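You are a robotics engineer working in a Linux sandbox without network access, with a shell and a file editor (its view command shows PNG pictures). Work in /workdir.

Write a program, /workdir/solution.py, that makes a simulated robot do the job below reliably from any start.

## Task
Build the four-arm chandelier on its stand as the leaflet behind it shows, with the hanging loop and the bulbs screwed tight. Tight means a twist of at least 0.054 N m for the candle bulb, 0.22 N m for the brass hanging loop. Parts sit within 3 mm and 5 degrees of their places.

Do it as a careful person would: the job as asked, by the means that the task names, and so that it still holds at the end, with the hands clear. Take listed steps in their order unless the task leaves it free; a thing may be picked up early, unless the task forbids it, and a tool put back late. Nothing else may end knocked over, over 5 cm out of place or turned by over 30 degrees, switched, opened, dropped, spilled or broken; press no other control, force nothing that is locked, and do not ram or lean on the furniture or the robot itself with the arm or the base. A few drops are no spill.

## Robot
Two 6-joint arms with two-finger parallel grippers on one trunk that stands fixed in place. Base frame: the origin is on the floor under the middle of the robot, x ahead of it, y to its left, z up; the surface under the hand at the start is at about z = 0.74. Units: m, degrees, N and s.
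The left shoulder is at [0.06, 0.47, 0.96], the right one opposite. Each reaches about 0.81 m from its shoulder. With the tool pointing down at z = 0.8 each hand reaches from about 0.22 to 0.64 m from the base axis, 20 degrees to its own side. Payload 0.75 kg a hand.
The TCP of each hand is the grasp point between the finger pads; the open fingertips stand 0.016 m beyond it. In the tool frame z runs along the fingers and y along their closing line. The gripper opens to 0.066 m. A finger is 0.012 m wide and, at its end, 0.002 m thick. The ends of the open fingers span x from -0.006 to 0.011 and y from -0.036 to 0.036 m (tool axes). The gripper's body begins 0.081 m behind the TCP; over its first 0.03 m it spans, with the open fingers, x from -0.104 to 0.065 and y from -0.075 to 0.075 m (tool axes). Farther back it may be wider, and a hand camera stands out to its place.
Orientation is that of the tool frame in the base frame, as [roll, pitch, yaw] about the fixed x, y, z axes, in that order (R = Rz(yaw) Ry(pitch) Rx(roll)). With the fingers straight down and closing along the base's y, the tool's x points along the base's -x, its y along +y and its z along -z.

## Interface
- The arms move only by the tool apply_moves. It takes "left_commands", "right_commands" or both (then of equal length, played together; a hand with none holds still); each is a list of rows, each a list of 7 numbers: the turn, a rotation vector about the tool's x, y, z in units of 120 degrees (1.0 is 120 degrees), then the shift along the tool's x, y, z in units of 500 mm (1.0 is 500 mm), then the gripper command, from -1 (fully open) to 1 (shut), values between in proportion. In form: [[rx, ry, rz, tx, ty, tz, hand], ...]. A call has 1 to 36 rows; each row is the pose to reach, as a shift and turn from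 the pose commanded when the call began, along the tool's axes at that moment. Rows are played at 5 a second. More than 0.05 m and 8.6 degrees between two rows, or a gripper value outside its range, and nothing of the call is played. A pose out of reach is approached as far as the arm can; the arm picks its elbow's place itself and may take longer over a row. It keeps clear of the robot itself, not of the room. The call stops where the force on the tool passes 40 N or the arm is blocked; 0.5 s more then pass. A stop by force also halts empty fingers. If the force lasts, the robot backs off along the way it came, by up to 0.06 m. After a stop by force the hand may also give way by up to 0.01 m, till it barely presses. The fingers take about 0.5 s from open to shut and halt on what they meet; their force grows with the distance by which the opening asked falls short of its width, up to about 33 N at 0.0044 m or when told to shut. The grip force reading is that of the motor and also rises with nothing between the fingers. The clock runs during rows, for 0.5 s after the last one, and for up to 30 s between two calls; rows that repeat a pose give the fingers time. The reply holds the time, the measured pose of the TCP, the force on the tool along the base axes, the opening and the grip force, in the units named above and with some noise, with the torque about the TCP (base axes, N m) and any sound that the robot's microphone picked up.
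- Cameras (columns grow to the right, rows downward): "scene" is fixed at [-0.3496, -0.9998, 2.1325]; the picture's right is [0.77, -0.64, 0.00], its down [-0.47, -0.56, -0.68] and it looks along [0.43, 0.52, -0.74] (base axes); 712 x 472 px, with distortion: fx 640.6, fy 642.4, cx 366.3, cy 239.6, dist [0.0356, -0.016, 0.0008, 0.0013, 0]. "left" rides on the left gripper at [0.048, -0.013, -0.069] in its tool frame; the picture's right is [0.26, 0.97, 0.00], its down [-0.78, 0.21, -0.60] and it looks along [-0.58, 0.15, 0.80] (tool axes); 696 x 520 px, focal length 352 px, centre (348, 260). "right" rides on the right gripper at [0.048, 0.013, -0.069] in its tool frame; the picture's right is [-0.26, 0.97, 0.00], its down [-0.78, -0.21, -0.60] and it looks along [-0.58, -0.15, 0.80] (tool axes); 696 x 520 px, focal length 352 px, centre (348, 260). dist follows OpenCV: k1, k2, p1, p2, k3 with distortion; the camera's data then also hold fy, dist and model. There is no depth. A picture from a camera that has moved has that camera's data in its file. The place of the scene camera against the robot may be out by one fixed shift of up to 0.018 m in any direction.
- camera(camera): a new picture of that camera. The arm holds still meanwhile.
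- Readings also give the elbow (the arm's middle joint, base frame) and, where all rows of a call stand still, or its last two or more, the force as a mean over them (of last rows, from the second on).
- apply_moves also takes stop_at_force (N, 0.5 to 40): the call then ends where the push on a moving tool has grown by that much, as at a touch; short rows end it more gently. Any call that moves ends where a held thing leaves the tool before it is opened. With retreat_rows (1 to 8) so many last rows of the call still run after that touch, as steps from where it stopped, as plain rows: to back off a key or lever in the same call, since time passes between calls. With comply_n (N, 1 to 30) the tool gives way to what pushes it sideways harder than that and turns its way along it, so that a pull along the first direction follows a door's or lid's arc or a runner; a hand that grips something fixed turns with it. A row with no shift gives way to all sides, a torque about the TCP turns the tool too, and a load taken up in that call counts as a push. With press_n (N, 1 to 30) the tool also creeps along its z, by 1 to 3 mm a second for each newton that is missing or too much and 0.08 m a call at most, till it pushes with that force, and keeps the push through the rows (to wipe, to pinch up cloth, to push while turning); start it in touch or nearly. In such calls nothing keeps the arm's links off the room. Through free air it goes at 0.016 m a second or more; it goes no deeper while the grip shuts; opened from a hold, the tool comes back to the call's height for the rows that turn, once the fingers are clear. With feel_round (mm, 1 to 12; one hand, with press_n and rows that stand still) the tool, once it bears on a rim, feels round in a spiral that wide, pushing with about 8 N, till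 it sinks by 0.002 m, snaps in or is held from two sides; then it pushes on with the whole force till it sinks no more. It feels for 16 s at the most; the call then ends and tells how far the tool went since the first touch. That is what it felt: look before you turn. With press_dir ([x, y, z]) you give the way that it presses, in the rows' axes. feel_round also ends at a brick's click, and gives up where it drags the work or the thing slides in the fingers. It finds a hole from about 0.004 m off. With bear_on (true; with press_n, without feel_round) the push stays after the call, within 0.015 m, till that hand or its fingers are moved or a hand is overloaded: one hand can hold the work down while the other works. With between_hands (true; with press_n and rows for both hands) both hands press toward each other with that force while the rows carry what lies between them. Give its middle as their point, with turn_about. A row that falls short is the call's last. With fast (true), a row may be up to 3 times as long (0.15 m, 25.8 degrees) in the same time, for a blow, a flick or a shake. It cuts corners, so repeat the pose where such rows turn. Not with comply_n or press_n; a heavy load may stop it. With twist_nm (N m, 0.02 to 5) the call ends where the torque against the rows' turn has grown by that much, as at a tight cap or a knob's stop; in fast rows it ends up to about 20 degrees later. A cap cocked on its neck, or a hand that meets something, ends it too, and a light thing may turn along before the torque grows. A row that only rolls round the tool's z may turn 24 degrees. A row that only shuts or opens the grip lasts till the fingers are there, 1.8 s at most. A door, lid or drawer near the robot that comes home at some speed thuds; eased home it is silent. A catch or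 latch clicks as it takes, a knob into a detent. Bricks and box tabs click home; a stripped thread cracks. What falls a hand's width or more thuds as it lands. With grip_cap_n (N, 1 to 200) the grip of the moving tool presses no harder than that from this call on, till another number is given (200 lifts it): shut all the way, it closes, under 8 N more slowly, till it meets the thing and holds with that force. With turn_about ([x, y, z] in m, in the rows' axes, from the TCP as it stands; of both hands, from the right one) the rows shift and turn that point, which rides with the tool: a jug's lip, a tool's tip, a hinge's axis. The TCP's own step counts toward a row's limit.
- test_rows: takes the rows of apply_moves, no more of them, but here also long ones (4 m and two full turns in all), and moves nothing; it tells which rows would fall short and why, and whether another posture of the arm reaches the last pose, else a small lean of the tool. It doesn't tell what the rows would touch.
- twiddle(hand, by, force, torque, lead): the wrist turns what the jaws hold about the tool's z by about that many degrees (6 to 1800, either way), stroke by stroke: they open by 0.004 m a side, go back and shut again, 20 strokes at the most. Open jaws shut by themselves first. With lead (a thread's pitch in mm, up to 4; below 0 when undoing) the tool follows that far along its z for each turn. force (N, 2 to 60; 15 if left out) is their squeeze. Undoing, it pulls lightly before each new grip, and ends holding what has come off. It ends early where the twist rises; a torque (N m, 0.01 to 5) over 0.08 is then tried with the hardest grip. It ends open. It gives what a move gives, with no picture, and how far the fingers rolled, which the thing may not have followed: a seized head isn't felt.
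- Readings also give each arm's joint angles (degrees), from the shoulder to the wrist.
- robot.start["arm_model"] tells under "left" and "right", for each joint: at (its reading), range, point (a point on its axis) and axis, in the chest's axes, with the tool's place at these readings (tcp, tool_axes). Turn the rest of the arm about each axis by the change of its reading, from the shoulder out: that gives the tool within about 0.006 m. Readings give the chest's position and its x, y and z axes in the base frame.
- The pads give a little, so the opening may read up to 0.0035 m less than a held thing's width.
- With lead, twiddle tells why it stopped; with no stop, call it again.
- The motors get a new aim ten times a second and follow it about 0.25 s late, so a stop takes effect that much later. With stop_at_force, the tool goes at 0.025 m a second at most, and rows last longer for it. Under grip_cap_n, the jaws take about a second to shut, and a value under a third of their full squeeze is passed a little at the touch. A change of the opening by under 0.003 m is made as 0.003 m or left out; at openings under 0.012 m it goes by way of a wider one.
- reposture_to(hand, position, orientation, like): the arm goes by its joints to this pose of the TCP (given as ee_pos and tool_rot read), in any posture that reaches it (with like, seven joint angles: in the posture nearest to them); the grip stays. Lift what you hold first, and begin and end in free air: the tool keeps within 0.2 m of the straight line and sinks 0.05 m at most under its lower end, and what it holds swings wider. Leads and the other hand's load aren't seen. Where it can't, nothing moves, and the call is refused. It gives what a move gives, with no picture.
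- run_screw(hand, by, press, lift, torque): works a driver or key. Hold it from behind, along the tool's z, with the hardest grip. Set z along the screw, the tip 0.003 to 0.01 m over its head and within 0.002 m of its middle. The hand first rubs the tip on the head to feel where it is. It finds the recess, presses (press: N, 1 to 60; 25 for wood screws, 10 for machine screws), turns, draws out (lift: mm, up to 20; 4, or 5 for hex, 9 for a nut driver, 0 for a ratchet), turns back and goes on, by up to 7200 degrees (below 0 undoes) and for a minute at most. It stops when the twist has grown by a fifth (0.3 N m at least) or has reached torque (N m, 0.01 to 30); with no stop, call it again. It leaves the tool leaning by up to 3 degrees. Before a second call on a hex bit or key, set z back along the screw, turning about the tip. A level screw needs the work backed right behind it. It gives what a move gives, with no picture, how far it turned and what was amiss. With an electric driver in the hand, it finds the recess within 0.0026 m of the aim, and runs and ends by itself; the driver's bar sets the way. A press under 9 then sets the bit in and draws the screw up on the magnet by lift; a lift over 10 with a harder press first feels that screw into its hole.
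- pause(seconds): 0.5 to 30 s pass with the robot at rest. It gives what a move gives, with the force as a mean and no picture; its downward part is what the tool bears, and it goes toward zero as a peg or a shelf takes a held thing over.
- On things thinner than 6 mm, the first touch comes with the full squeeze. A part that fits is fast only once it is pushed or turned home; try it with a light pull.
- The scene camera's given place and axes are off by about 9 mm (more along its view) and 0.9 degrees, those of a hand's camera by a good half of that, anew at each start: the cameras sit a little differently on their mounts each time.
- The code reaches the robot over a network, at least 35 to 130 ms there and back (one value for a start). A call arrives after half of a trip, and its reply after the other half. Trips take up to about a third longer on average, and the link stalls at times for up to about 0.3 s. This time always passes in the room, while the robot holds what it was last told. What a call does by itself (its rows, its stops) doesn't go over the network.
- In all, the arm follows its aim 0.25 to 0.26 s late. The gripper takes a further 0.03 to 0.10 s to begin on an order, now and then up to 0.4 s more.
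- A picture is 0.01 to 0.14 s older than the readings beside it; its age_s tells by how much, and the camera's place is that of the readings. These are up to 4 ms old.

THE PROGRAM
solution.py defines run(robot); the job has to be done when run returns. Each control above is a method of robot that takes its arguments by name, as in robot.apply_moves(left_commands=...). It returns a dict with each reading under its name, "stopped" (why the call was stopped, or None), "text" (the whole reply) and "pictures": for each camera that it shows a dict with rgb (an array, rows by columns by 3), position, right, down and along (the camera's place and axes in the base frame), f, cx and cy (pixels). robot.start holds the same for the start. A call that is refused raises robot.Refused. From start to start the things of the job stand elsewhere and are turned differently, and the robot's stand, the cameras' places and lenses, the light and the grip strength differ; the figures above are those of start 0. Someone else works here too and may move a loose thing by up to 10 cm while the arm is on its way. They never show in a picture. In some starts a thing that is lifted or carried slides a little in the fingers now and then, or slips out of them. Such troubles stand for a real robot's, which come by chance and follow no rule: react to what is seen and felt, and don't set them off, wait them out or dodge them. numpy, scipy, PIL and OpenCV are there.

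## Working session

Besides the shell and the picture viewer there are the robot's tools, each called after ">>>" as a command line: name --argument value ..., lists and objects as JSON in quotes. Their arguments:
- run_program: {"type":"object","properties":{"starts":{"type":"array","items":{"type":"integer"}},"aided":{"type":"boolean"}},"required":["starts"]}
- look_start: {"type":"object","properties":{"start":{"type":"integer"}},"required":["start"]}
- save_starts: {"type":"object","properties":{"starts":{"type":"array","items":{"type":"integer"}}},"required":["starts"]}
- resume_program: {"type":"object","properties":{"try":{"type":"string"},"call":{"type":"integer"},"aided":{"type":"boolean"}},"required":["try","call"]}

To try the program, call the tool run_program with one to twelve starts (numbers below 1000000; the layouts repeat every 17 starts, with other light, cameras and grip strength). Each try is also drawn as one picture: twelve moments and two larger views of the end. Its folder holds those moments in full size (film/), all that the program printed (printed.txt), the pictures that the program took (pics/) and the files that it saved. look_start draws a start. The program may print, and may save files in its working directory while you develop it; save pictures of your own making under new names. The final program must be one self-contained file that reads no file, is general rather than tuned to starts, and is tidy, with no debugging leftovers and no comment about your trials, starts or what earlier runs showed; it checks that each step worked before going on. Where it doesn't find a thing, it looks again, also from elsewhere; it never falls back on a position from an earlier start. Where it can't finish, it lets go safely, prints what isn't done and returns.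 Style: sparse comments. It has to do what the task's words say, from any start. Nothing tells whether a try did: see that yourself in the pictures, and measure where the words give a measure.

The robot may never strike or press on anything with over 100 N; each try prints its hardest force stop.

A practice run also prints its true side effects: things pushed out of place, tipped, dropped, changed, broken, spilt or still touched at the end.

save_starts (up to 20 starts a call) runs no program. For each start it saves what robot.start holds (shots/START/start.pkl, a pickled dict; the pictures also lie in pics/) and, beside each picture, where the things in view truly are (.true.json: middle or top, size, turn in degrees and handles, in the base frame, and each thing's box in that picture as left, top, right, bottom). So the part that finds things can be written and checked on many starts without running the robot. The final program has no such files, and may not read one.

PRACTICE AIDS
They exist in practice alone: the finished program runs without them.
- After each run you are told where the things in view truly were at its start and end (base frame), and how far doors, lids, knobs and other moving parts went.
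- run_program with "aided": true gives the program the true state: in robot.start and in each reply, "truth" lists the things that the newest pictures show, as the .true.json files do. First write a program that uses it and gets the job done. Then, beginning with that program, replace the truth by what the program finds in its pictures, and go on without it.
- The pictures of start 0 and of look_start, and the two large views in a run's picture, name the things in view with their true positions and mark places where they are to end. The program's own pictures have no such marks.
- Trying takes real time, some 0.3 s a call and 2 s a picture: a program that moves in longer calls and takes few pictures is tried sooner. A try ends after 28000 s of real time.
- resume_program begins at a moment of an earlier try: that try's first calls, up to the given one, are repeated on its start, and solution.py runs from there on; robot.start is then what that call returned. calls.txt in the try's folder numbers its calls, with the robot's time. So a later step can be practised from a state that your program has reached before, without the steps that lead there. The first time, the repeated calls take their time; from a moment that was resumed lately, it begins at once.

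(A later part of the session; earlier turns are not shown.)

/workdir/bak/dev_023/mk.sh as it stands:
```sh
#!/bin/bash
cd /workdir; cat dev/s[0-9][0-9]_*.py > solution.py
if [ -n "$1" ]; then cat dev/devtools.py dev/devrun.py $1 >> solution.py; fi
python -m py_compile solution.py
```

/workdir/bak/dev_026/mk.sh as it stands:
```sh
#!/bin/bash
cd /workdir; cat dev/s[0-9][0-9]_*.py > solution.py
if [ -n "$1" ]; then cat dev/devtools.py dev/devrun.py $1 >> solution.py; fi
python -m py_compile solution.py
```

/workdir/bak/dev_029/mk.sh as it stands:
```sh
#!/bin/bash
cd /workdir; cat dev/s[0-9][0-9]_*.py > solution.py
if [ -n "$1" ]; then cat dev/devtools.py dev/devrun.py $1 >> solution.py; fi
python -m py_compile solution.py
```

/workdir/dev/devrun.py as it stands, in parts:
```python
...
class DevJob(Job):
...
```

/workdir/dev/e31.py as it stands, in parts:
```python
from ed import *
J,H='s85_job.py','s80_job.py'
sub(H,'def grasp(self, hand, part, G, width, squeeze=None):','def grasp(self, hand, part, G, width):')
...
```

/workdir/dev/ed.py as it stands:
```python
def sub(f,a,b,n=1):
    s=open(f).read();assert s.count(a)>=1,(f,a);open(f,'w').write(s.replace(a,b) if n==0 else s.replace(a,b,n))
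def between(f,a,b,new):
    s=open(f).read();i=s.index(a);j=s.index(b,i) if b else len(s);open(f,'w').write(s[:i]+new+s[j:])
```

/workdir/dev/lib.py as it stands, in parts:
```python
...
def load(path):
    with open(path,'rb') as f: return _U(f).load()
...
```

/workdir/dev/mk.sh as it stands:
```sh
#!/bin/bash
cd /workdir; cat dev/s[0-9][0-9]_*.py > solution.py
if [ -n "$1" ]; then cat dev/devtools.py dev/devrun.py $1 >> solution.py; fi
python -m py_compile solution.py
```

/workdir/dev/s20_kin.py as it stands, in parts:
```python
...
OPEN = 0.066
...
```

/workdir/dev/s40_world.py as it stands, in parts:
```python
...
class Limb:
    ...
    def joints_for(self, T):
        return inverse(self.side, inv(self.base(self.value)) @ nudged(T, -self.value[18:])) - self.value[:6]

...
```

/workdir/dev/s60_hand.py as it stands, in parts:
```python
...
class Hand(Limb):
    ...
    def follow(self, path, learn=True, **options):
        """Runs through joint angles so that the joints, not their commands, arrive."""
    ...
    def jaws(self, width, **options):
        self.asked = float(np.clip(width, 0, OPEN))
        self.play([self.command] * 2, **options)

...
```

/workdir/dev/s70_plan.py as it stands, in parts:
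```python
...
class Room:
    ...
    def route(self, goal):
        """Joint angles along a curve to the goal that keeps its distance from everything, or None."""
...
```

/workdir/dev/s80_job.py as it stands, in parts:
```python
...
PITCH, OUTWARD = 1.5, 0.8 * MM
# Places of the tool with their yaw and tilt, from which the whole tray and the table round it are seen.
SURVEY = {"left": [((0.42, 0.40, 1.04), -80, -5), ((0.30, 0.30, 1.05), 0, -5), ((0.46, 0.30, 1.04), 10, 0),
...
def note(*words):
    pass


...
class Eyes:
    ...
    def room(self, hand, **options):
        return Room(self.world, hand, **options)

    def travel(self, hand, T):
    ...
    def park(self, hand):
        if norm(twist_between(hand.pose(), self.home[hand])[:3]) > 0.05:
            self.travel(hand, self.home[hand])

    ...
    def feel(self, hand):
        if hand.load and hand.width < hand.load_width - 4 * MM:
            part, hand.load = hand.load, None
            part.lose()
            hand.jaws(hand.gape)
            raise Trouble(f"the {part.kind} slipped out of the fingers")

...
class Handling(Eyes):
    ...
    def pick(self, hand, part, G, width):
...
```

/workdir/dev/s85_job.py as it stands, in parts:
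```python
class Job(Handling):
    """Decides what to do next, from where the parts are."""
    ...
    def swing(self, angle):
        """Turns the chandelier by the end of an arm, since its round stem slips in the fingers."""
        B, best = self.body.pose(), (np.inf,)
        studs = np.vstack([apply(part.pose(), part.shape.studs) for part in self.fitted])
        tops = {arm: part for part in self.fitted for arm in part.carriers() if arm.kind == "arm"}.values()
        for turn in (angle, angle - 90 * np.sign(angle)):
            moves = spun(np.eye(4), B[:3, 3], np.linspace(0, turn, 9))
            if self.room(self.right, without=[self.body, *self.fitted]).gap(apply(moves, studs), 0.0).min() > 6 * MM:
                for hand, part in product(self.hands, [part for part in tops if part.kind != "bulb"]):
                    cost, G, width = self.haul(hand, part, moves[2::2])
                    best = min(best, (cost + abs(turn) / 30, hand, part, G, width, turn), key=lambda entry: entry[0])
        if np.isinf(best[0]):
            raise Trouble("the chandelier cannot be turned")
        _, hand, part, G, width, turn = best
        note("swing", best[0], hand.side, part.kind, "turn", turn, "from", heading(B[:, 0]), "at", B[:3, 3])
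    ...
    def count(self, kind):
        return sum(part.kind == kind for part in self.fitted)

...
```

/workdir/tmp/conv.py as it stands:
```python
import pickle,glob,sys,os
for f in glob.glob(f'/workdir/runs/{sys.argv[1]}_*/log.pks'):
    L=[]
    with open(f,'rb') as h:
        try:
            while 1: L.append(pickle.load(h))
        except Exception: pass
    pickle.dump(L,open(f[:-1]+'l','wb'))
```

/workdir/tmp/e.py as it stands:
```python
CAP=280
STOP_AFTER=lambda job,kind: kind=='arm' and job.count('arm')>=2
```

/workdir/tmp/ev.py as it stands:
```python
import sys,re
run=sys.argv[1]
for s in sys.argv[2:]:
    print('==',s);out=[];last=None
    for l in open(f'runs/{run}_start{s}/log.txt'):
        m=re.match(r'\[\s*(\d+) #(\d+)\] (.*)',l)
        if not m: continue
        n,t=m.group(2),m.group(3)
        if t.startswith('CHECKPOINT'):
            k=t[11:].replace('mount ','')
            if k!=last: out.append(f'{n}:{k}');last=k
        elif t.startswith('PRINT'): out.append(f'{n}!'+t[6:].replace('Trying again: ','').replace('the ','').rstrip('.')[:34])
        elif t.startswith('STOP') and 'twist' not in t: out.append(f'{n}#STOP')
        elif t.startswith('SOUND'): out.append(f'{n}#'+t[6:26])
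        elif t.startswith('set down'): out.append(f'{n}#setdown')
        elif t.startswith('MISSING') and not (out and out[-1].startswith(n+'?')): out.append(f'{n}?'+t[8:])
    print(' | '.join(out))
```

```bash
cd /workdir/dev; cat > e32.py <<'E'
from ed import *
J='s85_job.py'
sub(J,'''        for turn in (angle, angle - 90 * np.sign(angle)):
''','''        for turn in angle + np.sign(angle) * np.array([LAG, -90 - LAG]):
''')
sub('s80_job.py','''# Places of the tool with''','''# Degrees by which the chandelier stays behind a hand that turns it.
LAG = 8
# Places of the tool with''')
E
python e32.py; cd ..; export OMP_NUM_THREADS=1 OPENBLAS_NUM_THREADS=1; YAW=0 python dev/fake.py 9 | grep -E "SUMM|Err|swing"; cat > tmp/drop.py <<'E'
CAP=330
DROPS=[('arm',0,1),('arm',0,3),('arm',.5,2),('arm',.6,4),('bulb',0,1),('bulb',.5,2),('loop',0,1),('sleeve',.5,1),('pan',.5,2),('plate',.5,1),('bead',.5,1),('baluster',.4,1)]
for _k in range(99):
    try: os.mkdir(f'/workdir/tmp/claims/{_k}');break
    except FileExistsError: pass
DROP=list(DROPS[_k%12])
def _drop(job,hand):
    note('PRINT','FORCED DROP',DROP[0],DROP[1]);DROP[0]=None
    hand.jaws(min(hand.gape+.004,OPEN));hand.jaws(0);job.feel(hand)
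def _due(job,hand): return hand.load and hand.load.kind==DROP[0] and getattr(job,'prepared',0) and job.count(DROP[0])+1==DROP[2]
def _pick(self,hand,part,G,width):
    Job.pick(self,hand,part,G,width)
    if _due(self,hand) and not DROP[1]: _drop(self,hand)
def _travel(self,hand,T):
    if _due(self,hand) and DROP[1] and not hand.partner.load:
        self.park(hand.partner);path=self.room(hand,partner=True).route(hand.joints_for(T))
        if path is not None: hand.follow(path[:int(len(path)*DROP[1])]);_drop(self,hand)
    Job.travel(self,hand,T)
DevJob.pick,DevJob.travel=_pick,_travel
E
rm -rf tmp/claims; mkdir tmp/claims; (cat tmp/drop.py; echo CAP=14) > tmp/e.py; dev/mk.sh tmp/e.py; rm -f runs/02[0-5]_start*/b_*.pkl runs/02[0-5]_start*/cp_*.pkl
```

```text
[ 252   3.7] swing 1.716 right arm turn 51.491 from 36.299 at [ 0.427 -0.215  0.752]
SUMMARY 9 fitted 20 sim 1100 calls 482 looks 181 relays 8 cpu 10
```

>>> run_program --starts '[116]' --aided true

```text
start 116: the program ran to its end; ended at 88 s after 37 calls; force stops 0; side effects: ch pan2 is still touched; picture: runs/032_start116/film.png
truly, at the start (base frame, m): brass chandelier body middle [0.495, -0.055, 0.848], turned -90.0 degrees; curved brass arm middle [0.331, 0.257, 0.793], turned -90.0 degrees; brass drip pan middle [0.286, -0.128, 0.759], turned 54.0 degrees; ivory candle sleeve middle [0.637, -0.372, 0.753], turned 88.0 degrees; curved brass arm middle [0.406, 0.257, 0.793], turned -90.0 degrees; brass drip pan middle [0.494, -0.489, 0.747], turned 92.0 degrees; ivory candle sleeve middle [0.404, -0.464, 0.76], turned 62.0 degrees; curved brass arm middle [0.481, 0.257, 0.793], turned -90.0 degrees; brass drip pan middle [0.385, -0.179, 0.759], turned -170.0 degrees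; ivory candle sleeve middle [0.304, -0.496, 0.753], turned -176.0 degrees; curved brass arm middle [0.554, 0.257, 0.793], turned -90.0 degrees; brass drip pan middle [0.601, -0.193, 0.759], turned 8.0 degrees; ivory candle sleeve middle [0.288, -0.292, 0.772], turned 150.0 degrees; brass clamping plate middle [0.279, 0.084, 0.756], turned -171.0 degrees; teal baluster middle [0.366, 0.078, 0.778], turned -129.0 degrees; amber bead middle [0.496, 0.064, 0.767], turned -33.0 degrees
truly, at the end (base frame, m): brass chandelier body middle [0.495, -0.055, 0.848], turned -90.0 degrees; curved brass arm middle [0.331, 0.257, 0.793], turned -90.0 degrees; brass drip pan middle [0.286, -0.128, 0.759], turned 54.0 degrees; ivory candle sleeve middle [0.637, -0.372, 0.753], turned 88.0 degrees; curved brass arm middle [0.406, 0.257, 0.793], turned -90.0 degrees; brass drip pan middle [0.494, -0.489, 0.747], turned 92.0 degrees; ivory candle sleeve middle [0.404, -0.464, 0.76], turned 62.0 degrees; curved brass arm middle [0.481, 0.257, 0.793], turned -90.0 degrees; brass drip pan middle [0.555, -0.28, 0.78], turned -138.0 degrees; ivory candle sleeve middle [0.304, -0.496, 0.753], turned -176.0 degrees; curved brass arm middle [0.554, 0.257, 0.793], turned -90.0 degrees; brass drip pan middle [0.601, -0.193, 0.759], turned 8.0 degrees; ivory candle sleeve middle [0.288, -0.292, 0.772], turned 150.0 degrees; brass clamping plate middle [0.279, 0.084, 0.756], turned -171.0 degrees; teal baluster middle [0.366, 0.078, 0.778], turned -129.0 degrees; amber bead middle [0.496, 0.064, 0.767], turned -33.0 degrees
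```

```bash
cd /workdir; rm -rf tmp/claims; mkdir tmp/claims; cp tmp/drop.py tmp/e.py; dev/mk.sh tmp/e.py; mkdir -p bak/dev_033; cp dev/*.py bak/dev_033/
```

```text
(no output)
```

>>> run_program --starts '[204,205,206,208,210,212,213,214,215,216,217,220]' --aided true

```text
start 204: the program ran to its end; ended at 1452 s after 893 calls; force stops 1, the hardest at 40 N; side effects: none; picture: runs/033_start204/film.png
truly, at the start (base frame, m): brass chandelier body middle [0.365, -0.016, 0.848], turned -28.0 degrees; curved brass arm middle [0.331, 0.257, 0.793], turned -90.0 degrees; brass drip pan middle [0.3, -0.258, 0.759], turned -111.0 degrees; ivory candle sleeve middle [0.447, -0.297, 0.772], turned -80.0 degrees; curved brass arm middle [0.406, 0.257, 0.793], turned -90.0 degrees; brass drip pan middle [0.405, -0.24, 0.759], turned -90.0 degrees; ivory candle sleeve middle [0.589, -0.323, 0.772], turned -104.0 degrees; curved brass arm middle [0.481, 0.257, 0.793], turned -90.0 degrees; brass drip pan middle [0.48, -0.24, 0.759], turned -90.0 degrees; ivory candle sleeve middle [0.43, -0.47, 0.76], turned -177.0 degrees; curved brass arm middle [0.554, 0.257, 0.793], turned -90.0 degrees; brass drip pan middle [0.556, -0.024, 0.759], turned 109.0 degrees; ivory candle sleeve middle [0.583, -0.466, 0.76], turned -61.0 degrees; brass clamping plate middle [0.33, 0.13, 0.758], turned -90.0 degrees; teal baluster middle [0.405, 0.13, 0.778], turned -90.0 degrees; amber bead middle [0.441, -0.172, 0.767], turned -51.0 degrees
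truly, at the end (base frame, m): brass chandelier body middle [0.377, -0.131, 0.848], turned -7.0 degrees; curved brass arm middle [0.33, -0.07, 0.855], turned 128.0 degrees; brass drip pan middle [0.453, -0.224, 0.86], turned -114.0 degrees; ivory candle sleeve middle [0.478, -0.139, 0.766], turned 140.0 degrees; curved brass arm middle [0.438, -0.084, 0.855], turned 38.0 degrees; brass drip pan middle [0.471, -0.058, 0.86], turned -45.0 degrees; ivory candle sleeve middle [0.281, -0.204, 0.877], turned 116.0 degrees; curved brass arm middle [0.316, -0.178, 0.855], turned -143.0 degrees; brass drip pan middle [0.281, -0.204, 0.86], turned 116.0 degrees; ivory candle sleeve middle [0.471, -0.058, 0.877], turned -96.0 degrees; curved brass arm middle [0.426, -0.191, 0.856], turned -51.0 degrees; brass drip pan middle [0.304, -0.036, 0.86], turned 11.0 degrees; ivory candle sleeve middle [0.453, -0.225, 0.877], turned -115.0 degrees; brass clamping plate middle [0.377, -0.131, 0.846], turned 41.0 degrees; teal baluster middle [0.377, -0.132, 0.878], turned -114.0 degrees; amber bead middle [0.377, -0.131, 0.919], turned -1.0 degrees
Giving up: the next sleeve cannot be fitted.
Not done: 1 x sleeve not fitted; 4 x bulb not fitted.

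start 205: the program ran to its end; ended at 1610 s after 937 calls; force stops 0; side effects: none; picture: runs/033_start205/film.png
truly, at the start (base frame, m): brass chandelier body middle [0.495, -0.105, 0.848], turned -90.0 degrees; curved brass arm middle [0.331, 0.207, 0.793], turned -90.0 degrees; brass drip pan middle [0.324, -0.135, 0.759], turned -108.0 degrees; ivory candle sleeve middle [0.364, -0.384, 0.772], turned 65.0 degrees; curved brass arm middle [0.406, 0.207, 0.793], turned -90.0 degrees; brass drip pan middle [0.378, -0.232, 0.759], turned -30.0 degrees; ivory candle sleeve middle [0.59, -0.376, 0.772], turned -71.0 degrees; curved brass arm middle [0.488, 0.191, 0.793], turned 83.0 degrees; brass drip pan middle [0.48, -0.29, 0.759], turned -90.0 degrees; ivory candle sleeve middle [0.48, -0.37, 0.772], turned -90.0 degrees; curved brass arm middle [0.554, 0.207, 0.793], turned -90.0 degrees; brass drip pan middle [0.558, -0.25, 0.759], turned 16.0 degrees; ivory candle sleeve middle [0.423, -0.517, 0.76], turned -96.0 degrees; brass clamping plate middle [0.33, 0.08, 0.758], turned -90.0 degrees; teal baluster middle [0.303, -0.012, 0.778], turned -64.0 degrees; amber bead middle [0.48, 0.08, 0.767], turned -90.0 degrees
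truly, at the end (base frame, m): brass chandelier body middle [0.366, -0.166, 0.848], turned -45.0 degrees; curved brass arm middle [0.444, -0.166, 0.855], turned -1.0 degrees; brass drip pan middle [0.246, -0.164, 0.86], turned 60.0 degrees; ivory candle sleeve middle [0.486, -0.166, 0.876], turned 64.0 degrees; brass drip pan middle [0.365, -0.285, 0.86], turned -113.0 degrees; ivory candle sleeve middle [0.247, -0.164, 0.876], turned -157.0 degrees; curved brass arm middle [0.289, -0.165, 0.855], turned 179.0 degrees; brass drip pan middle [0.486, -0.167, 0.86], turned -97.0 degrees; curved brass arm middle [0.365, -0.243, 0.855], turned -91.0 degrees; brass drip pan middle [0.368, -0.046, 0.86], turned 95.0 degrees; ivory candle sleeve middle [0.364, -0.286, 0.876], turned 171.0 degrees; brass clamping plate middle [0.366, -0.166, 0.846], turned -71.0 degrees; teal baluster middle [0.366, -0.165, 0.878], turned -79.0 degrees; amber bead middle [0.366, -0.165, 0.919], turned -44.0 degrees; candle bulb middle [0.487, -0.167, 0.927], turned 39.0 degrees; candle bulb middle [0.368, -0.045, 0.927], turned 55.0 degrees
The chandelier is built.

start 206: the program ran to its end; ended at 1558 s after 895 calls; force stops 0; side effects: none; picture: runs/033_start206/film.png
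truly, at the start (base frame, m): brass chandelier body middle [0.586, -0.065, 0.848], turned -142.0 degrees; curved brass arm middle [0.431, 0.257, 0.793], turned -90.0 degrees; brass drip pan middle [0.391, -0.165, 0.759], turned -151.0 degrees; ivory candle sleeve middle [0.632, -0.342, 0.772], turned 95.0 degrees; curved brass arm middle [0.506, 0.257, 0.793], turned -90.0 degrees; brass drip pan middle [0.394, -0.474, 0.747], turned -56.0 degrees; ivory candle sleeve middle [0.684, -0.476, 0.753], turned -175.0 degrees; curved brass arm middle [0.581, 0.257, 0.793], turned -90.0 degrees; brass drip pan middle [0.58, -0.24, 0.759], turned -90.0 degrees; ivory candle sleeve middle [0.684, -0.321, 0.772], turned -59.0 degrees; curved brass arm middle [0.654, 0.257, 0.793], turned -90.0 degrees; brass drip pan middle [0.677, -0.254, 0.759], turned 2.0 degrees; ivory candle sleeve middle [0.597, -0.476, 0.753], turned 0.0 degrees; brass clamping plate middle [0.407, 0.105, 0.758], turned 112.0 degrees; teal baluster middle [0.505, 0.13, 0.778], turned -90.0 degrees; amber bead middle [0.594, 0.107, 0.767], turned -68.0 degrees
truly, at the end (base frame, m): brass chandelier body middle [0.428, -0.222, 0.848], turned -146.0 degrees; curved brass arm middle [0.504, -0.238, 0.855], turned -12.0 degrees; brass drip pan middle [0.311, -0.199, 0.86], turned 12.0 degrees; ivory candle sleeve middle [0.453, -0.106, 0.877], turned 177.0 degrees; curved brass arm middle [0.444, -0.147, 0.855], turned 78.0 degrees; brass drip pan middle [0.454, -0.105, 0.86], turned 28.0 degrees; ivory candle sleeve middle [0.31, -0.199, 0.877], turned 126.0 degrees; curved brass arm middle [0.413, -0.298, 0.855], turned -102.0 degrees; brass drip pan middle [0.403, -0.34, 0.86], turned 143.0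 degrees; ivory candle sleeve middle [0.403, -0.339, 0.877], turned -150.0 degrees; curved brass arm middle [0.353, -0.207, 0.855], turned 169.0 degrees; brass drip pan middle [0.546, -0.247, 0.86], turned 4.0 degrees; ivory candle sleeve middle [0.545, -0.247, 0.877], turned -150.0 degrees; brass clamping plate middle [0.428, -0.222, 0.846], turned 177.0 degrees; teal baluster middle [0.429, -0.223, 0.878], turned -109.0 degrees; amber bead middle [0.429, -0.223, 0.919], turned -71.0 degrees
The chandelier is built.

start 208: the program ran to its end; ended at 1626 s after 896 calls; force stops 0; side effects: none; picture: runs/033_start208/film.png
truly, at the start (base frame, m): brass chandelier body middle [0.495, -0.055, 0.848], turned -90.0 degrees; curved brass arm middle [0.331, 0.257, 0.793], turned -90.0 degrees; brass drip pan middle [0.303, -0.236, 0.759], turned -149.0 degrees; ivory candle sleeve middle [0.291, -0.475, 0.753], turned 167.0 degrees; curved brass arm middle [0.406, 0.257, 0.793], turned -90.0 degrees; brass drip pan middle [0.317, 0.005, 0.759], turned -33.0 degrees; ivory candle sleeve middle [0.593, -0.322, 0.772], turned -100.0 degrees; curved brass arm middle [0.481, 0.257, 0.793], turned -90.0 degrees; brass drip pan middle [0.277, -0.145, 0.756], turned 59.0 degrees; ivory candle sleeve middle [0.456, -0.313, 0.772], turned -107.0 degrees; curved brass arm middle [0.554, 0.257, 0.793], turned -90.0 degrees; brass drip pan middle [0.594, -0.243, 0.759], turned 51.0 degrees; ivory candle sleeve middle [0.506, -0.462, 0.76], turned -15.0 degrees; brass clamping plate middle [0.288, 0.089, 0.758], turned -105.0 degrees; teal baluster middle [0.48, 0.13, 0.778], turned 147.0 degrees; amber bead middle [0.343, -0.071, 0.767], turned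 -111.0 degrees
truly, at the end (base frame, m): brass chandelier body middle [0.374, -0.151, 0.848], turned -52.0 degrees; curved brass arm middle [0.451, -0.161, 0.855], turned -8.0 degrees; brass drip pan middle [0.391, -0.031, 0.86], turned -56.0 degrees; ivory candle sleeve middle [0.391, -0.031, 0.877], turned -16.0 degrees; curved brass arm middle [0.298, -0.141, 0.855], turned 172.0 degrees; brass drip pan middle [0.255, -0.136, 0.86], turned -100.0 degrees; ivory candle sleeve middle [0.494, -0.166, 0.877], turned -89.0 degrees; curved brass arm middle [0.385, -0.074, 0.855], turned 81.0 degrees; brass drip pan middle [0.357, -0.269, 0.86], turned -47.0 degrees; ivory candle sleeve middle [0.256, -0.136, 0.877], turned 75.0 degrees; curved brass arm middle [0.364, -0.227, 0.855], turned -98.0 degrees; brass drip pan middle [0.494, -0.167, 0.86], turned 60.0 degrees; ivory candle sleeve middle [0.357, -0.269, 0.877], turned -104.0 degrees; brass clamping plate middle [0.375, -0.151, 0.846], turned -101.0 degrees; teal baluster middle [0.375, -0.151, 0.878], turned -155.0 degrees; amber bead middle [0.375, -0.15, 0.919], turned -13.0 degrees
The chandelier is built.

start 210: the program ran to its end; ended at 1102 s after 620 calls; force stops 0; side effects: none; picture: runs/033_start210/film.png
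truly, at the start (base frame, m): brass chandelier body middle [0.483, -0.081, 0.848], turned 76.0 degrees; curved brass arm middle [0.331, 0.207, 0.793], turned -90.0 degrees; brass drip pan middle [0.299, -0.271, 0.759], turned -121.0 degrees; ivory candle sleeve middle [0.344, -0.538, 0.754], turned -1.0 degrees; curved brass arm middle [0.406, 0.207, 0.793], turned -90.0 degrees; brass drip pan middle [0.326, -0.09, 0.759], turned -112.0 degrees; ivory candle sleeve middle [0.36, -0.384, 0.772], turned -164.0 degrees; curved brass arm middle [0.481, 0.207, 0.793], turned -90.0 degrees; brass drip pan middle [0.441, -0.297, 0.759], turned 119.0 degrees; ivory candle sleeve middle [0.531, -0.518, 0.76], turned 18.0 degrees; curved brass arm middle [0.554, 0.207, 0.793], turned -90.0 degrees; brass drip pan middle [0.568, -0.236, 0.759], turned -80.0 degrees; ivory candle sleeve middle [0.542, -0.337, 0.772], turned -84.0 degrees; brass clamping plate middle [0.276, -0.174, 0.755], turned 82.0 degrees; teal baluster middle [0.343, 0.011, 0.778], turned -79.0 degrees; amber bead middle [0.48, 0.08, 0.767], turned -90.0 degrees
truly, at the end (base frame, m): brass chandelier body middle [0.33, -0.164, 0.848], turned 156.0 degrees; curved brass arm middle [0.358, -0.236, 0.856], turned -69.0 degrees; brass drip pan middle [0.299, -0.271, 0.759], turned -121.0 degrees; ivory candle sleeve middle [0.344, -0.538, 0.754], turned -1.0 degrees; curved brass arm middle [0.258, -0.192, 0.855], turned -160.0 degrees; brass drip pan middle [0.285, -0.053, 0.86], turned 18.0 degrees; ivory candle sleeve middle [0.36, -0.384, 0.772], turned -164.0 degrees; curved brass arm middle [0.402, -0.136, 0.855], turned 21.0 degrees; brass drip pan middle [0.443, -0.122, 0.86], turned 153.0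 degrees; ivory candle sleeve middle [0.531, -0.518, 0.76], turned 18.0 degrees; curved brass arm middle [0.301, -0.093, 0.855], turned 113.0 degrees; brass drip pan middle [0.219, -0.206, 0.86], turned 129.0 degrees; ivory candle sleeve middle [0.542, -0.337, 0.772], turned -84.0 degrees; brass clamping plate middle [0.331, -0.165, 0.846], turned 126.0 degrees; teal baluster middle [0.331, -0.164, 0.878], turned -56.0 degrees; amber bead middle [0.331, -0.164, 0.919], turned -14.0 degrees
Giving up: the next pan cannot be fitted.
Not done: 1 x pan not fitted; 4 x sleeve not fitted; 4 x bulb not fitted.

start 212: the program ran to its end; ended at 678 s after 395 calls; force stops 0; side effects: none; picture: runs/033_start212/film.png
truly, at the start (base frame, m): brass chandelier body middle [0.535, -0.054, 0.848], turned -90.0 degrees; curved brass arm middle [0.349, 0.276, 0.793], turned -96.0 degrees; brass drip pan middle [0.408, -0.124, 0.759], turned -131.0 degrees; ivory candle sleeve middle [0.538, -0.338, 0.772], turned 127.0 degrees; curved brass arm middle [0.446, 0.258, 0.793], turned -90.0 degrees; brass drip pan middle [0.326, -0.104, 0.759], turned 87.0 degrees; ivory candle sleeve middle [0.352, -0.484, 0.753], turned 179.0 degrees; curved brass arm middle [0.521, 0.258, 0.793], turned -90.0 degrees; brass drip pan middle [0.475, -0.483, 0.747], turned 13.0 degrees; ivory candle sleeve middle [0.483, -0.319, 0.772], turned -21.0 degrees; curved brass arm middle [0.595, 0.258, 0.793], turned -90.0 degrees; brass drip pan middle [0.612, -0.221, 0.759], turned 18.0 degrees; ivory candle sleeve middle [0.428, -0.297, 0.772], turned -1.0 degrees; brass clamping plate middle [0.354, 0.08, 0.758], turned -15.0 degrees; teal baluster middle [0.369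, -0.029, 0.778], turned -111.0 degrees; amber bead middle [0.533, 0.09, 0.767], turned 137.0 degrees
truly, at the end (base frame, m): brass chandelier body middle [0.394, -0.177, 0.848], turned -131.0 degrees; curved brass arm middle [0.471, -0.171, 0.855], turned 4.0 degrees; brass drip pan middle [0.567, -0.484, 0.747], turned -125.0 degrees; ivory candle sleeve middle [0.538, -0.338, 0.772], turned 127.0 degrees; curved brass arm middle [0.388, -0.099, 0.855], turned 94.0 degrees; brass drip pan middle [0.434, -0.552, 0.747], turned -18.0 degrees; ivory candle sleeve middle [0.352, -0.484, 0.753], turned 179.0 degrees; curved brass arm middle [0.399, -0.254, 0.855], turned -86.0 degrees; brass drip pan middle [0.475, -0.483, 0.747], turned 13.0 degrees; ivory candle sleeve middle [0.483, -0.319, 0.772], turned -21.0 degrees; curved brass arm middle [0.317, -0.182, 0.855], turned -176.0 degrees; brass drip pan middle [0.612, -0.221, 0.759], turned 18.0 degrees; ivory candle sleeve middle [0.615, -0.302, 0.772], turned 40.0 degrees; brass clamping plate middle [0.204, -0.016, 0.052], turned -31.0 degrees; teal baluster middle [0.372, -0.028, 0.778], turned -112.0 degrees; amber bead middle [0.533, 0.09, 0.767], turned 137.0 degrees
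Giving up: the next plate is nowhere to be seen.
Not done: 1 x plate not fitted; 1 x baluster not fitted; 1 x bead not fitted; 1 x loop not fitted; 4 x pan not fitted; 4 x sleeve not fitted; 4 x bulb not fitted.

start 213: the program ran to its end; ended at 1198 s after 530 calls; force stops 1, the hardest at 40 N; side effects: ch arm1 on the floor; pa bulb was pushed out of place; picture: runs/033_start213/film.png
truly, at the start (base frame, m): brass chandelier body middle [0.594, -0.047, 0.848], turned -89.0 degrees; curved brass arm middle [0.426, 0.263, 0.793], turned -89.0 degrees; brass drip pan middle [0.417, -0.171, 0.759], turned 146.0 degrees; ivory candle sleeve middle [0.635, -0.333, 0.772], turned 36.0 degrees; curved brass arm middle [0.51, 0.241, 0.793], turned 115.0 degrees; brass drip pan middle [0.439, -0.255, 0.759], turned 74.0 degrees; ivory candle sleeve middle [0.439, -0.454, 0.76], turned 86.0 degrees; curved brass arm middle [0.576, 0.264, 0.793], turned -89.0 degrees; brass drip pan middle [0.581, -0.232, 0.759], turned -89.0 degrees; ivory candle sleeve middle [0.648, -0.451, 0.76], turned -174.0 degrees; curved brass arm middle [0.65, 0.265, 0.793], turned -89.0 degrees; brass drip pan middle [0.672, -0.179, 0.759], turned -98.0 degrees; ivory candle sleeve middle [0.544, -0.478, 0.753], turned -177.0 degrees; brass clamping plate middle [0.376, 0.067, 0.756], turned 99.0 degrees; teal baluster middle [0.4, -0.029, 0.778], turned 22.0 degrees; amber bead middle [0.596, 0.12, 0.767], turned -176.0 degrees
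truly, at the end (base frame, m): brass chandelier body middle [0.424, -0.221, 0.848], turned -144.0 degrees; curved brass arm middle [0.501, -0.234, 0.855], turned -9.0 degrees; brass drip pan middle [0.611, -0.521, 0.747], turned -144.0 degrees; ivory candle sleeve middle [0.634, -0.333, 0.772], turned 36.0 degrees; curved brass arm middle [0.584, 0.405, 0.009], turned -10.0 degrees; brass drip pan middle [0.43, -0.524, 0.747], turned 107.0 degrees; ivory candle sleeve middle [0.439, -0.454, 0.76], turned 86.0 degrees; curved brass arm middle [0.436, -0.145, 0.855], turned 81.0 degrees; brass drip pan middle [0.542, -0.567, 0.747], turned -13.0 degrees; ivory candle sleeve middle [0.648, -0.451, 0.76], turned -174.0 degrees; curved brass arm middle [0.412, -0.298, 0.855], turned -99.0 degrees; brass drip pan middle [0.658, -0.27, 0.759], turned -154.0 degrees; ivory candle sleeve middle [0.544, -0.478, 0.753], turned -177.0 degrees; brass clamping plate middle [0.376, 0.067, 0.756], turned 99.0 degrees; teal baluster middle [0.399, -0.029, 0.778], turned 22.0 degrees; amber bead middle [0.596, 0.12, 0.767], turned -176.0 degrees
Giving up: the next arm is nowhere to be seen.
Not done: 1 x arm not fitted; 1 x plate not fitted; 1 x baluster not fitted; 1 x bead not fitted; 1 x loop not fitted; 4 x pan not fitted; 4 x sleeve not fitted; 4 x bulb not fitted.

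start 214: the program ran to its end; ended at 1471 s after 847 calls; force stops 0; side effects: none; picture: runs/033_start214/film.png
truly, at the start (base frame, m): brass chandelier body middle [0.495, -0.055, 0.848], turned -90.0 degrees; curved brass arm middle [0.331, 0.257, 0.793], turned -90.0 degrees; brass drip pan middle [0.291, -0.225, 0.759], turned -179.0 degrees; ivory candle sleeve middle [0.439, -0.461, 0.76], turned -130.0 degrees; curved brass arm middle [0.406, 0.257, 0.793], turned -90.0 degrees; brass drip pan middle [0.38, -0.256, 0.759], turned -143.0 degrees; ivory candle sleeve middle [0.3, -0.327, 0.772], turned -179.0 degrees; curved brass arm middle [0.481, 0.257, 0.793], turned -90.0 degrees; brass drip pan middle [0.329, -0.112, 0.759], turned -19.0 degrees; ivory candle sleeve middle [0.306, -0.474, 0.753], turned 4.0 degrees; curved brass arm middle [0.554, 0.257, 0.793], turned -90.0 degrees; brass drip pan middle [0.557, -0.179, 0.759], turned 176.0 degrees; ivory candle sleeve middle [0.569, -0.478, 0.753], turned 178.0 degrees; brass clamping plate middle [0.345, 0.066, 0.758], turned 178.0 degrees; teal baluster middle [0.49, 0.07, 0.778], turned -166.0 degrees; amber bead middle [0.304, -0.003, 0.767], turned -79.0 degrees
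truly, at the end (base frame, m): brass chandelier body middle [0.365, -0.136, 0.848], turned -128.0 degrees; curved brass arm middle [0.356, -0.059, 0.855], turned 96.0 degrees; brass drip pan middle [0.38, -0.255, 0.86], turned -171.0 degrees; ivory candle sleeve middle [0.484, -0.122, 0.877], turned -18.0 degrees; curved brass arm middle [0.442, -0.127, 0.855], turned 6.0 degrees; brass drip pan middle [0.246, -0.149, 0.86], turned 35.0 degrees; ivory candle sleeve middle [0.352, -0.016, 0.877], turned 13.0 degrees; curved brass arm middle [0.375, -0.212, 0.855], turned -83.0 degrees; brass drip pan middle [0.485, -0.123, 0.86], turned -25.0 degrees; ivory candle sleeve middle [0.246, -0.149, 0.877], turned -46.0 degrees; curved brass arm middle [0.288, -0.145, 0.855], turned -174.0 degrees; brass drip pan middle [0.352, -0.015, 0.86], turned 7.0 degrees; ivory candle sleeve middle [0.38, -0.254, 0.877], turned 86.0 degrees; brass clamping plate middle [0.365, -0.135, 0.846], turned -38.0 degrees; teal baluster middle [0.365, -0.135, 0.878], turned 164.0 degrees; amber bead middle [0.365, -0.136, 0.919], turned -77.0 degrees
The chandelier is built.

start 215: the program ran to its end; ended at 851 s after 492 calls; force stops 1, the hardest at 40 N; side effects: ch ball on the floor; picture: runs/033_start215/film.png
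truly, at the start (base frame, m): brass chandelier body middle [0.543, -0.11, 0.848], turned -90.0 degrees; curved brass arm middle [0.38, 0.203, 0.793], turned -90.0 degrees; brass drip pan middle [0.343, -0.265, 0.759], turned 106.0 degrees; ivory candle sleeve middle [0.572, -0.497, 0.772], turned 88.0 degrees; curved brass arm middle [0.455, 0.203, 0.793], turned -90.0 degrees; brass drip pan middle [0.459, -0.267, 0.759], turned -105.0 degrees; ivory candle sleeve middle [0.39, -0.532, 0.753], turned 180.0 degrees; curved brass arm middle [0.53, 0.202, 0.793], turned -90.0 degrees; brass drip pan middle [0.365, -0.143, 0.759], turned 70.0 degrees; ivory candle sleeve middle [0.505, -0.382, 0.772], turned -173.0 degrees; curved brass arm middle [0.603, 0.202, 0.793], turned -90.0 degrees; brass drip pan middle [0.636, -0.243, 0.759], turned 48.0 degrees; ivory candle sleeve middle [0.477, -0.544, 0.753], turned -2.0 degrees; brass clamping plate middle [0.378, 0.076, 0.758], turned -90.0 degrees; teal baluster middle [0.344, -0.037, 0.778], turned -156.0 degrees; amber bead middle [0.41, -0.048, 0.767], turned -81.0 degrees
truly, at the end (base frame, m): brass chandelier body middle [0.418, -0.224, 0.848], turned -141.0 degrees; curved brass arm middle [0.426, -0.147, 0.855], turned 84.0 degrees; brass drip pan middle [0.601, -0.335, 0.759], turned 95.0 degrees; ivory candle sleeve middle [0.572, -0.497, 0.772], turned 88.0 degrees; curved brass arm middle [0.495, -0.232, 0.855], turned -6.0 degrees; brass drip pan middle [0.551, -0.561, 0.747], turned -78.0 degrees; ivory candle sleeve middle [0.39, -0.532, 0.753], turned 180.0 degrees; curved brass arm middle [0.41, -0.301, 0.855], turned -96.0 degrees; brass drip pan middle [0.416, -0.607, 0.747], turned -70.0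 degrees; ivory candle sleeve middle [0.505, -0.382, 0.772], turned -173.0 degrees; curved brass arm middle [0.341, -0.216, 0.855], turned 174.0 degrees; brass drip pan middle [0.636, -0.243, 0.759], turned 48.0 degrees; ivory candle sleeve middle [0.477, -0.544, 0.753], turned -2.0 degrees; brass clamping plate middle [0.418, -0.224, 0.846], turned -95.0 degrees; teal baluster middle [0.419, -0.224, 0.878], turned -162.0 degrees; candle bulb middle [0.39, -0.407, 0.8], turned 161.0 degrees
Giving up: the next bead is nowhere to be seen.
Not done: 1 x bead not fitted; 1 x loop not fitted; 4 x pan not fitted; 4 x sleeve not fitted; 4 x bulb not fitted.

start 216: the program ran to its end; ended at 1136 s after 538 calls; force stops 0; side effects: ch ball on the floor; picture: runs/033_start216/film.png
truly, at the start (base frame, m): brass chandelier body middle [0.491, -0.073, 0.848], turned 156.0 degrees; curved brass arm middle [0.325, 0.26, 0.793], turned -90.0 degrees; brass drip pan middle [0.313, -0.261, 0.759], turned -177.0 degrees; ivory candle sleeve middle [0.418, -0.484, 0.754], turned -6.0 degrees; curved brass arm middle [0.4, 0.259, 0.793], turned -90.0 degrees; brass drip pan middle [0.349, 0.045, 0.759], turned 0.0 degrees; ivory candle sleeve middle [0.328, -0.456, 0.76], turned 73.0 degrees; curved brass arm middle [0.475, 0.259, 0.793], turned -90.0 degrees; brass drip pan middle [0.296, -0.147, 0.759], turned -78.0 degrees; ivory candle sleeve middle [0.373, -0.296, 0.772], turned -76.0 degrees; curved brass arm middle [0.549, 0.259, 0.793], turned -90.0 degrees; brass drip pan middle [0.576, -0.246, 0.759], turned 165.0 degrees; ivory candle sleeve middle [0.502, -0.467, 0.753], turned -180.0 degrees; brass clamping plate middle [0.324,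 0.133, 0.758], turned -90.0 degrees; teal baluster middle [0.399, 0.132, 0.778], turned -90.0 degrees; amber bead middle [0.289, -0.023, 0.767], turned 164.0 degrees
truly, at the end (base frame, m): brass chandelier body middle [0.362, -0.178, 0.848], turned -163.0 degrees; curved brass arm middle [0.43, -0.214, 0.855], turned -28.0 degrees; brass drip pan middle [0.36, -0.549, 0.747], turned -171.0 degrees; ivory candle sleeve middle [0.418, -0.484, 0.754], turned -6.0 degrees; curved brass arm middle [0.398, -0.109, 0.855], turned 62.0 degrees; brass drip pan middle [0.346, 0.049, 0.759], turned 11.0 degrees; ivory candle sleeve middle [0.328, -0.456, 0.76], turned 73.0 degrees; curved brass arm middle [0.293, -0.142, 0.855], turned 152.0 degrees; brass drip pan middle [0.476, -0.55, 0.747], turned -29.0 degrees; ivory candle sleeve middle [0.568, -0.346, 0.772], turned 165.0 degrees; curved brass arm middle [0.326, -0.246, 0.855], turned -118.0 degrees; brass drip pan middle [0.576, -0.247, 0.759], turned 165.0 degrees; ivory candle sleeve middle [0.502, -0.467, 0.753], turned -180.0 degrees; brass clamping plate middle [0.362, -0.177, 0.846], turned -41.0 degrees; teal baluster middle [0.362, -0.177, 0.878], turned -21.0 degrees; candle bulb middle [0.321, -0.387, 0.8], turned -90.0 degrees
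Giving up: the next bead is nowhere to be seen.
Not done: 1 x bead not fitted; 1 x loop not fitted; 4 x pan not fitted; 4 x sleeve not fitted; 4 x bulb not fitted.

start 217: the program ran to its end; ended at 1504 s after 815 calls; force stops 0; side effects: none; picture: runs/033_start217/film.png
truly, at the start (base frame, m): brass chandelier body middle [0.49, -0.053, 0.848], turned -90.0 degrees; curved brass arm middle [0.328, 0.261, 0.793], turned -90.0 degrees; brass drip pan middle [0.287, -0.026, 0.759], turned -138.0 degrees; ivory candle sleeve middle [0.624, -0.366, 0.754], turned -88.0 degrees; curved brass arm middle [0.403, 0.26, 0.793], turned -90.0 degrees; brass drip pan middle [0.328, -0.234, 0.759], turned 122.0 degrees; ivory candle sleeve middle [0.398, -0.317, 0.772], turned -90.0 degrees; curved brass arm middle [0.478, 0.259, 0.793], turned -90.0 degrees; brass drip pan middle [0.298, -0.113, 0.759], turned -80.0 degrees; ivory candle sleeve middle [0.475, -0.438, 0.772], turned -52.0 degrees; curved brass arm middle [0.552, 0.259, 0.793], turned -90.0 degrees; brass drip pan middle [0.584, -0.205, 0.759], turned -11.0 degrees; ivory candle sleeve middle [0.582, -0.437, 0.772], turned -75.0 degrees; brass clamping plate middle [0.278, 0.111, 0.757], turned 2.0 degrees; teal baluster middle [0.357, 0.113, 0.778], turned 106.0 degrees; amber bead middle [0.483, 0.061, 0.767], turned -1.0 degrees
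truly, at the end (base frame, m): brass chandelier body middle [0.388, -0.162, 0.848], turned -139.0 degrees; curved brass arm middle [0.394, -0.085, 0.855], turned 85.0 degrees; brass drip pan middle [0.377, -0.28, 0.86], turned 131.0 degrees; ivory candle sleeve middle [0.506, -0.172, 0.877], turned 167.0 degrees; curved brass arm middle [0.465, -0.168, 0.855], turned -5.0 degrees; brass drip pan middle [0.507, -0.173, 0.86], turned 159.0 degrees; ivory candle sleeve middle [0.268, -0.15, 0.877], turned 87.0 degrees; curved brass arm middle [0.381, -0.238, 0.855], turned -95.0 degrees; brass drip pan middle [0.269, -0.151, 0.86], turned 143.0 degrees; ivory candle sleeve middle [0.377, -0.281, 0.877], turned -147.0 degrees; curved brass arm middle [0.311, -0.155, 0.855], turned 175.0 degrees; brass drip pan middle [0.397, -0.043, 0.86], turned 75.0 degrees; brass clamping plate middle [0.388, -0.161, 0.846], turned -8.0 degrees; teal baluster middle [0.388, -0.161, 0.878], turned 111.0 degrees; amber bead middle [0.388, -0.161, 0.919], turned 13.0 degrees; candle bulb middle [0.268, -0.151, 0.928], turned 93.0 degrees
The chandelier is built.

start 220: the program ran to its end; ended at 1508 s after 864 calls; force stops 0; side effects: ch bulb0 on the floor; picture: runs/033_start220/film.png
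truly, at the start (base frame, m): brass chandelier body middle [0.342, -0.101, 0.848], turned 129.0 degrees; curved brass arm middle [0.307, 0.224, 0.793], turned 90.0 degrees; brass drip pan middle [0.324, -0.25, 0.759], turned -91.0 degrees; ivory candle sleeve middle [0.323, -0.33, 0.772], turned -91.0 degrees; curved brass arm middle [0.407, 0.246, 0.793], turned -91.0 degrees; brass drip pan middle [0.399, -0.251, 0.759], turned -91.0 degrees; ivory candle sleeve middle [0.446, -0.455, 0.772], turned 153.0 degrees; curved brass arm middle [0.482, 0.244, 0.793], turned -91.0 degrees; brass drip pan middle [0.474, -0.252, 0.759], turned -91.0 degrees; ivory candle sleeve middle [0.465, -0.307, 0.772], turned -175.0 degrees; curved brass arm middle [0.555, 0.243, 0.793], turned -91.0 degrees; brass drip pan middle [0.582, -0.034, 0.759], turned 154.0 degrees; ivory candle sleeve middle [0.597, -0.334, 0.772], turned -10.0 degrees; brass clamping plate middle [0.292, 0.125, 0.758], turned -7.0 degrees; teal baluster middle [0.361, 0.07, 0.778], turned 1.0 degrees; amber bead middle [0.499, 0.08, 0.767], turned -83.0 degrees
truly, at the end (base frame, m): brass chandelier body middle [0.354, -0.139, 0.848], turned 135.0 degrees; curved brass arm middle [0.355, -0.061, 0.855], turned 89.0 degrees; brass drip pan middle [0.357, -0.019, 0.86], turned 5.0 degrees; ivory candle sleeve middle [0.474, -0.14, 0.877], turned -91.0 degrees; curved brass arm middle [0.432, -0.139, 0.855], turned -1.0 degrees; brass drip pan middle [0.475, -0.139, 0.86], turned 19.0 degrees; ivory candle sleeve middle [0.235, -0.137, 0.877], turned 55.0 degrees; curved brass arm middle [0.277, -0.138, 0.855], turned 179.0 degrees; brass drip pan middle [0.354, -0.258, 0.86], turned -177.0 degrees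; ivory candle sleeve middle [0.352, -0.258, 0.877], turned -162.0 degrees; curved brass arm middle [0.354, -0.216, 0.855], turned -91.0 degrees; brass drip pan middle [0.235, -0.137, 0.86], turned -3.0 degrees; ivory candle sleeve middle [0.357, -0.019, 0.877], turned 74.0 degrees; brass clamping plate middle [0.355, -0.138, 0.846], turned 37.0 degrees; candle bulb middle [0.475, -0.14, 0.928], turned 178.0 degrees; candle bulb middle [0.353, -0.259, 0.928], turned 177.0 degrees
Giving up: the next bulb is nowhere to be seen.
Not done: 1 x bulb not fitted.
```

```bash
cd /workdir; export OMP_NUM_THREADS=1 OPENBLAS_NUM_THREADS=1; python tmp/conv.py 033; python tmp/ev.py 033 204 205 206 208 210 212 213 214 215 216 217 220 | cut -c1-200 | head -230
```

```text
== 204
28:body | 30!bead is not where it was | 81:room | 95:arm 0 | 127:arm 1 | 179:arm 2 | 220:arm 3 | 262:plate 0 | 283:baluster 0 | 309:bead 0 | 330:loop 0 | 356!loop has slid in fingers | 467!loop does n
== 205
28?baluster | 89:body | 129#STOP | 145#STOP | 169:room | 169:arm 0 | 210:arm 1 | 266:arm 2 | 275!FORCED DROP arm 0 | 278!arm slipped out of fingers | 337:arm 3 | 382:plate 0 | 406:baluster 0 | 424:bea
== 206
28:body | 58:room | 92:arm 0 | 132:arm 1 | 179:arm 2 | 219:arm 3 | 293:plate 0 | 319:baluster 0 | 355:bead 0 | 397:loop 0 | 425!loop was not gripped well | 508:pan 0 | 537:pan 1 | 545!FORCED DROP pan 
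== 208
28?pan | 54:body | 84!what was taken for a pan is someth | 91?plate | 98?pan | 105?pan | 142:room | 142:arm 0 | 198:arm 1 | 207!FORCED DROP arm 0.5000 | 210!arm slipped out of fingers | 252:arm 2 | 29
== 210
28:body | 71:room | 71:arm 0 | 79!FORCED DROP arm 0 | 82!arm slipped out of fingers | 133:arm 1 | 173:arm 2 | 216:arm 3 | 277:plate 0 | 302:baluster 0 | 331:bead 0 | 366:loop 0 | 467:pan 0 | 492:pan 1
== 212
55:body | 103:room | 117:arm 0 | 162:arm 1 | 205:arm 2 | 251:arm 3 | 295:plate 0 | 303!FORCED DROP plate 0.5000 | 306!plate slipped out of fingers | 312?plate | 318?plate | 342?plate | 368?plate | 394
== 213
53:body | 122:room | 164:arm 0 | 216:arm 1 | 226#setdown | 228!arm slipped out of fingers | 271:arm 2 | 285#STOP | 288!arm is stuck | 295?arm | 301?arm | 307?arm | 313?arm | 338?arm | 364?arm | 390?ar
== 214
28:body | 88:room | 88:arm 0 | 139:arm 1 | 185:arm 2 | 223:arm 3 | 266:plate 0 | 287:baluster 0 | 314:bead 0 | 342:loop 0 | 439:pan 0 | 462:pan 1 | 486:pan 2 | 504:pan 3 | 525:sleeve 0 | 547:sleeve 1 
== 215
28:body | 30!pan is not where it was | 95#STOP | 119:room | 119:arm 0 | 176:arm 1 | 229:arm 2 | 270:arm 3 | 284#STOP | 287!arm is stuck | 336:plate 0 | 363:baluster 0 | 388:bead 0 | 398!FORCED DROP be
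== 216
28?pan | 54?pan | 54:body | 88:room | 116!pan cannot be moved out of way | 116!pan cannot be moved out of way | 116!pan cannot be moved out of way | 116!pan cannot be moved out of way | 116!pan cannot
== 217
28:body | 72:room | 72:arm 0 | 125:arm 1 | 169:arm 2 | 213:arm 3 | 249:plate 0 | 272:baluster 0 | 280!FORCED DROP baluster 0.4000 | 283!baluster slipped out of fingers | 310:bead 0 | 331:loop 0 | 415:
== 220
51:body | 67:room | 95:arm 0 | 124:arm 1 | 176:arm 2 | 219:arm 3 | 264:plate 0 | 288:baluster 0 | 300!baluster was not gripped well | 332:bead 0 | 356:loop 0 | 440:pan 0 | 467:pan 1 | 489:pan 2 | 513:
```

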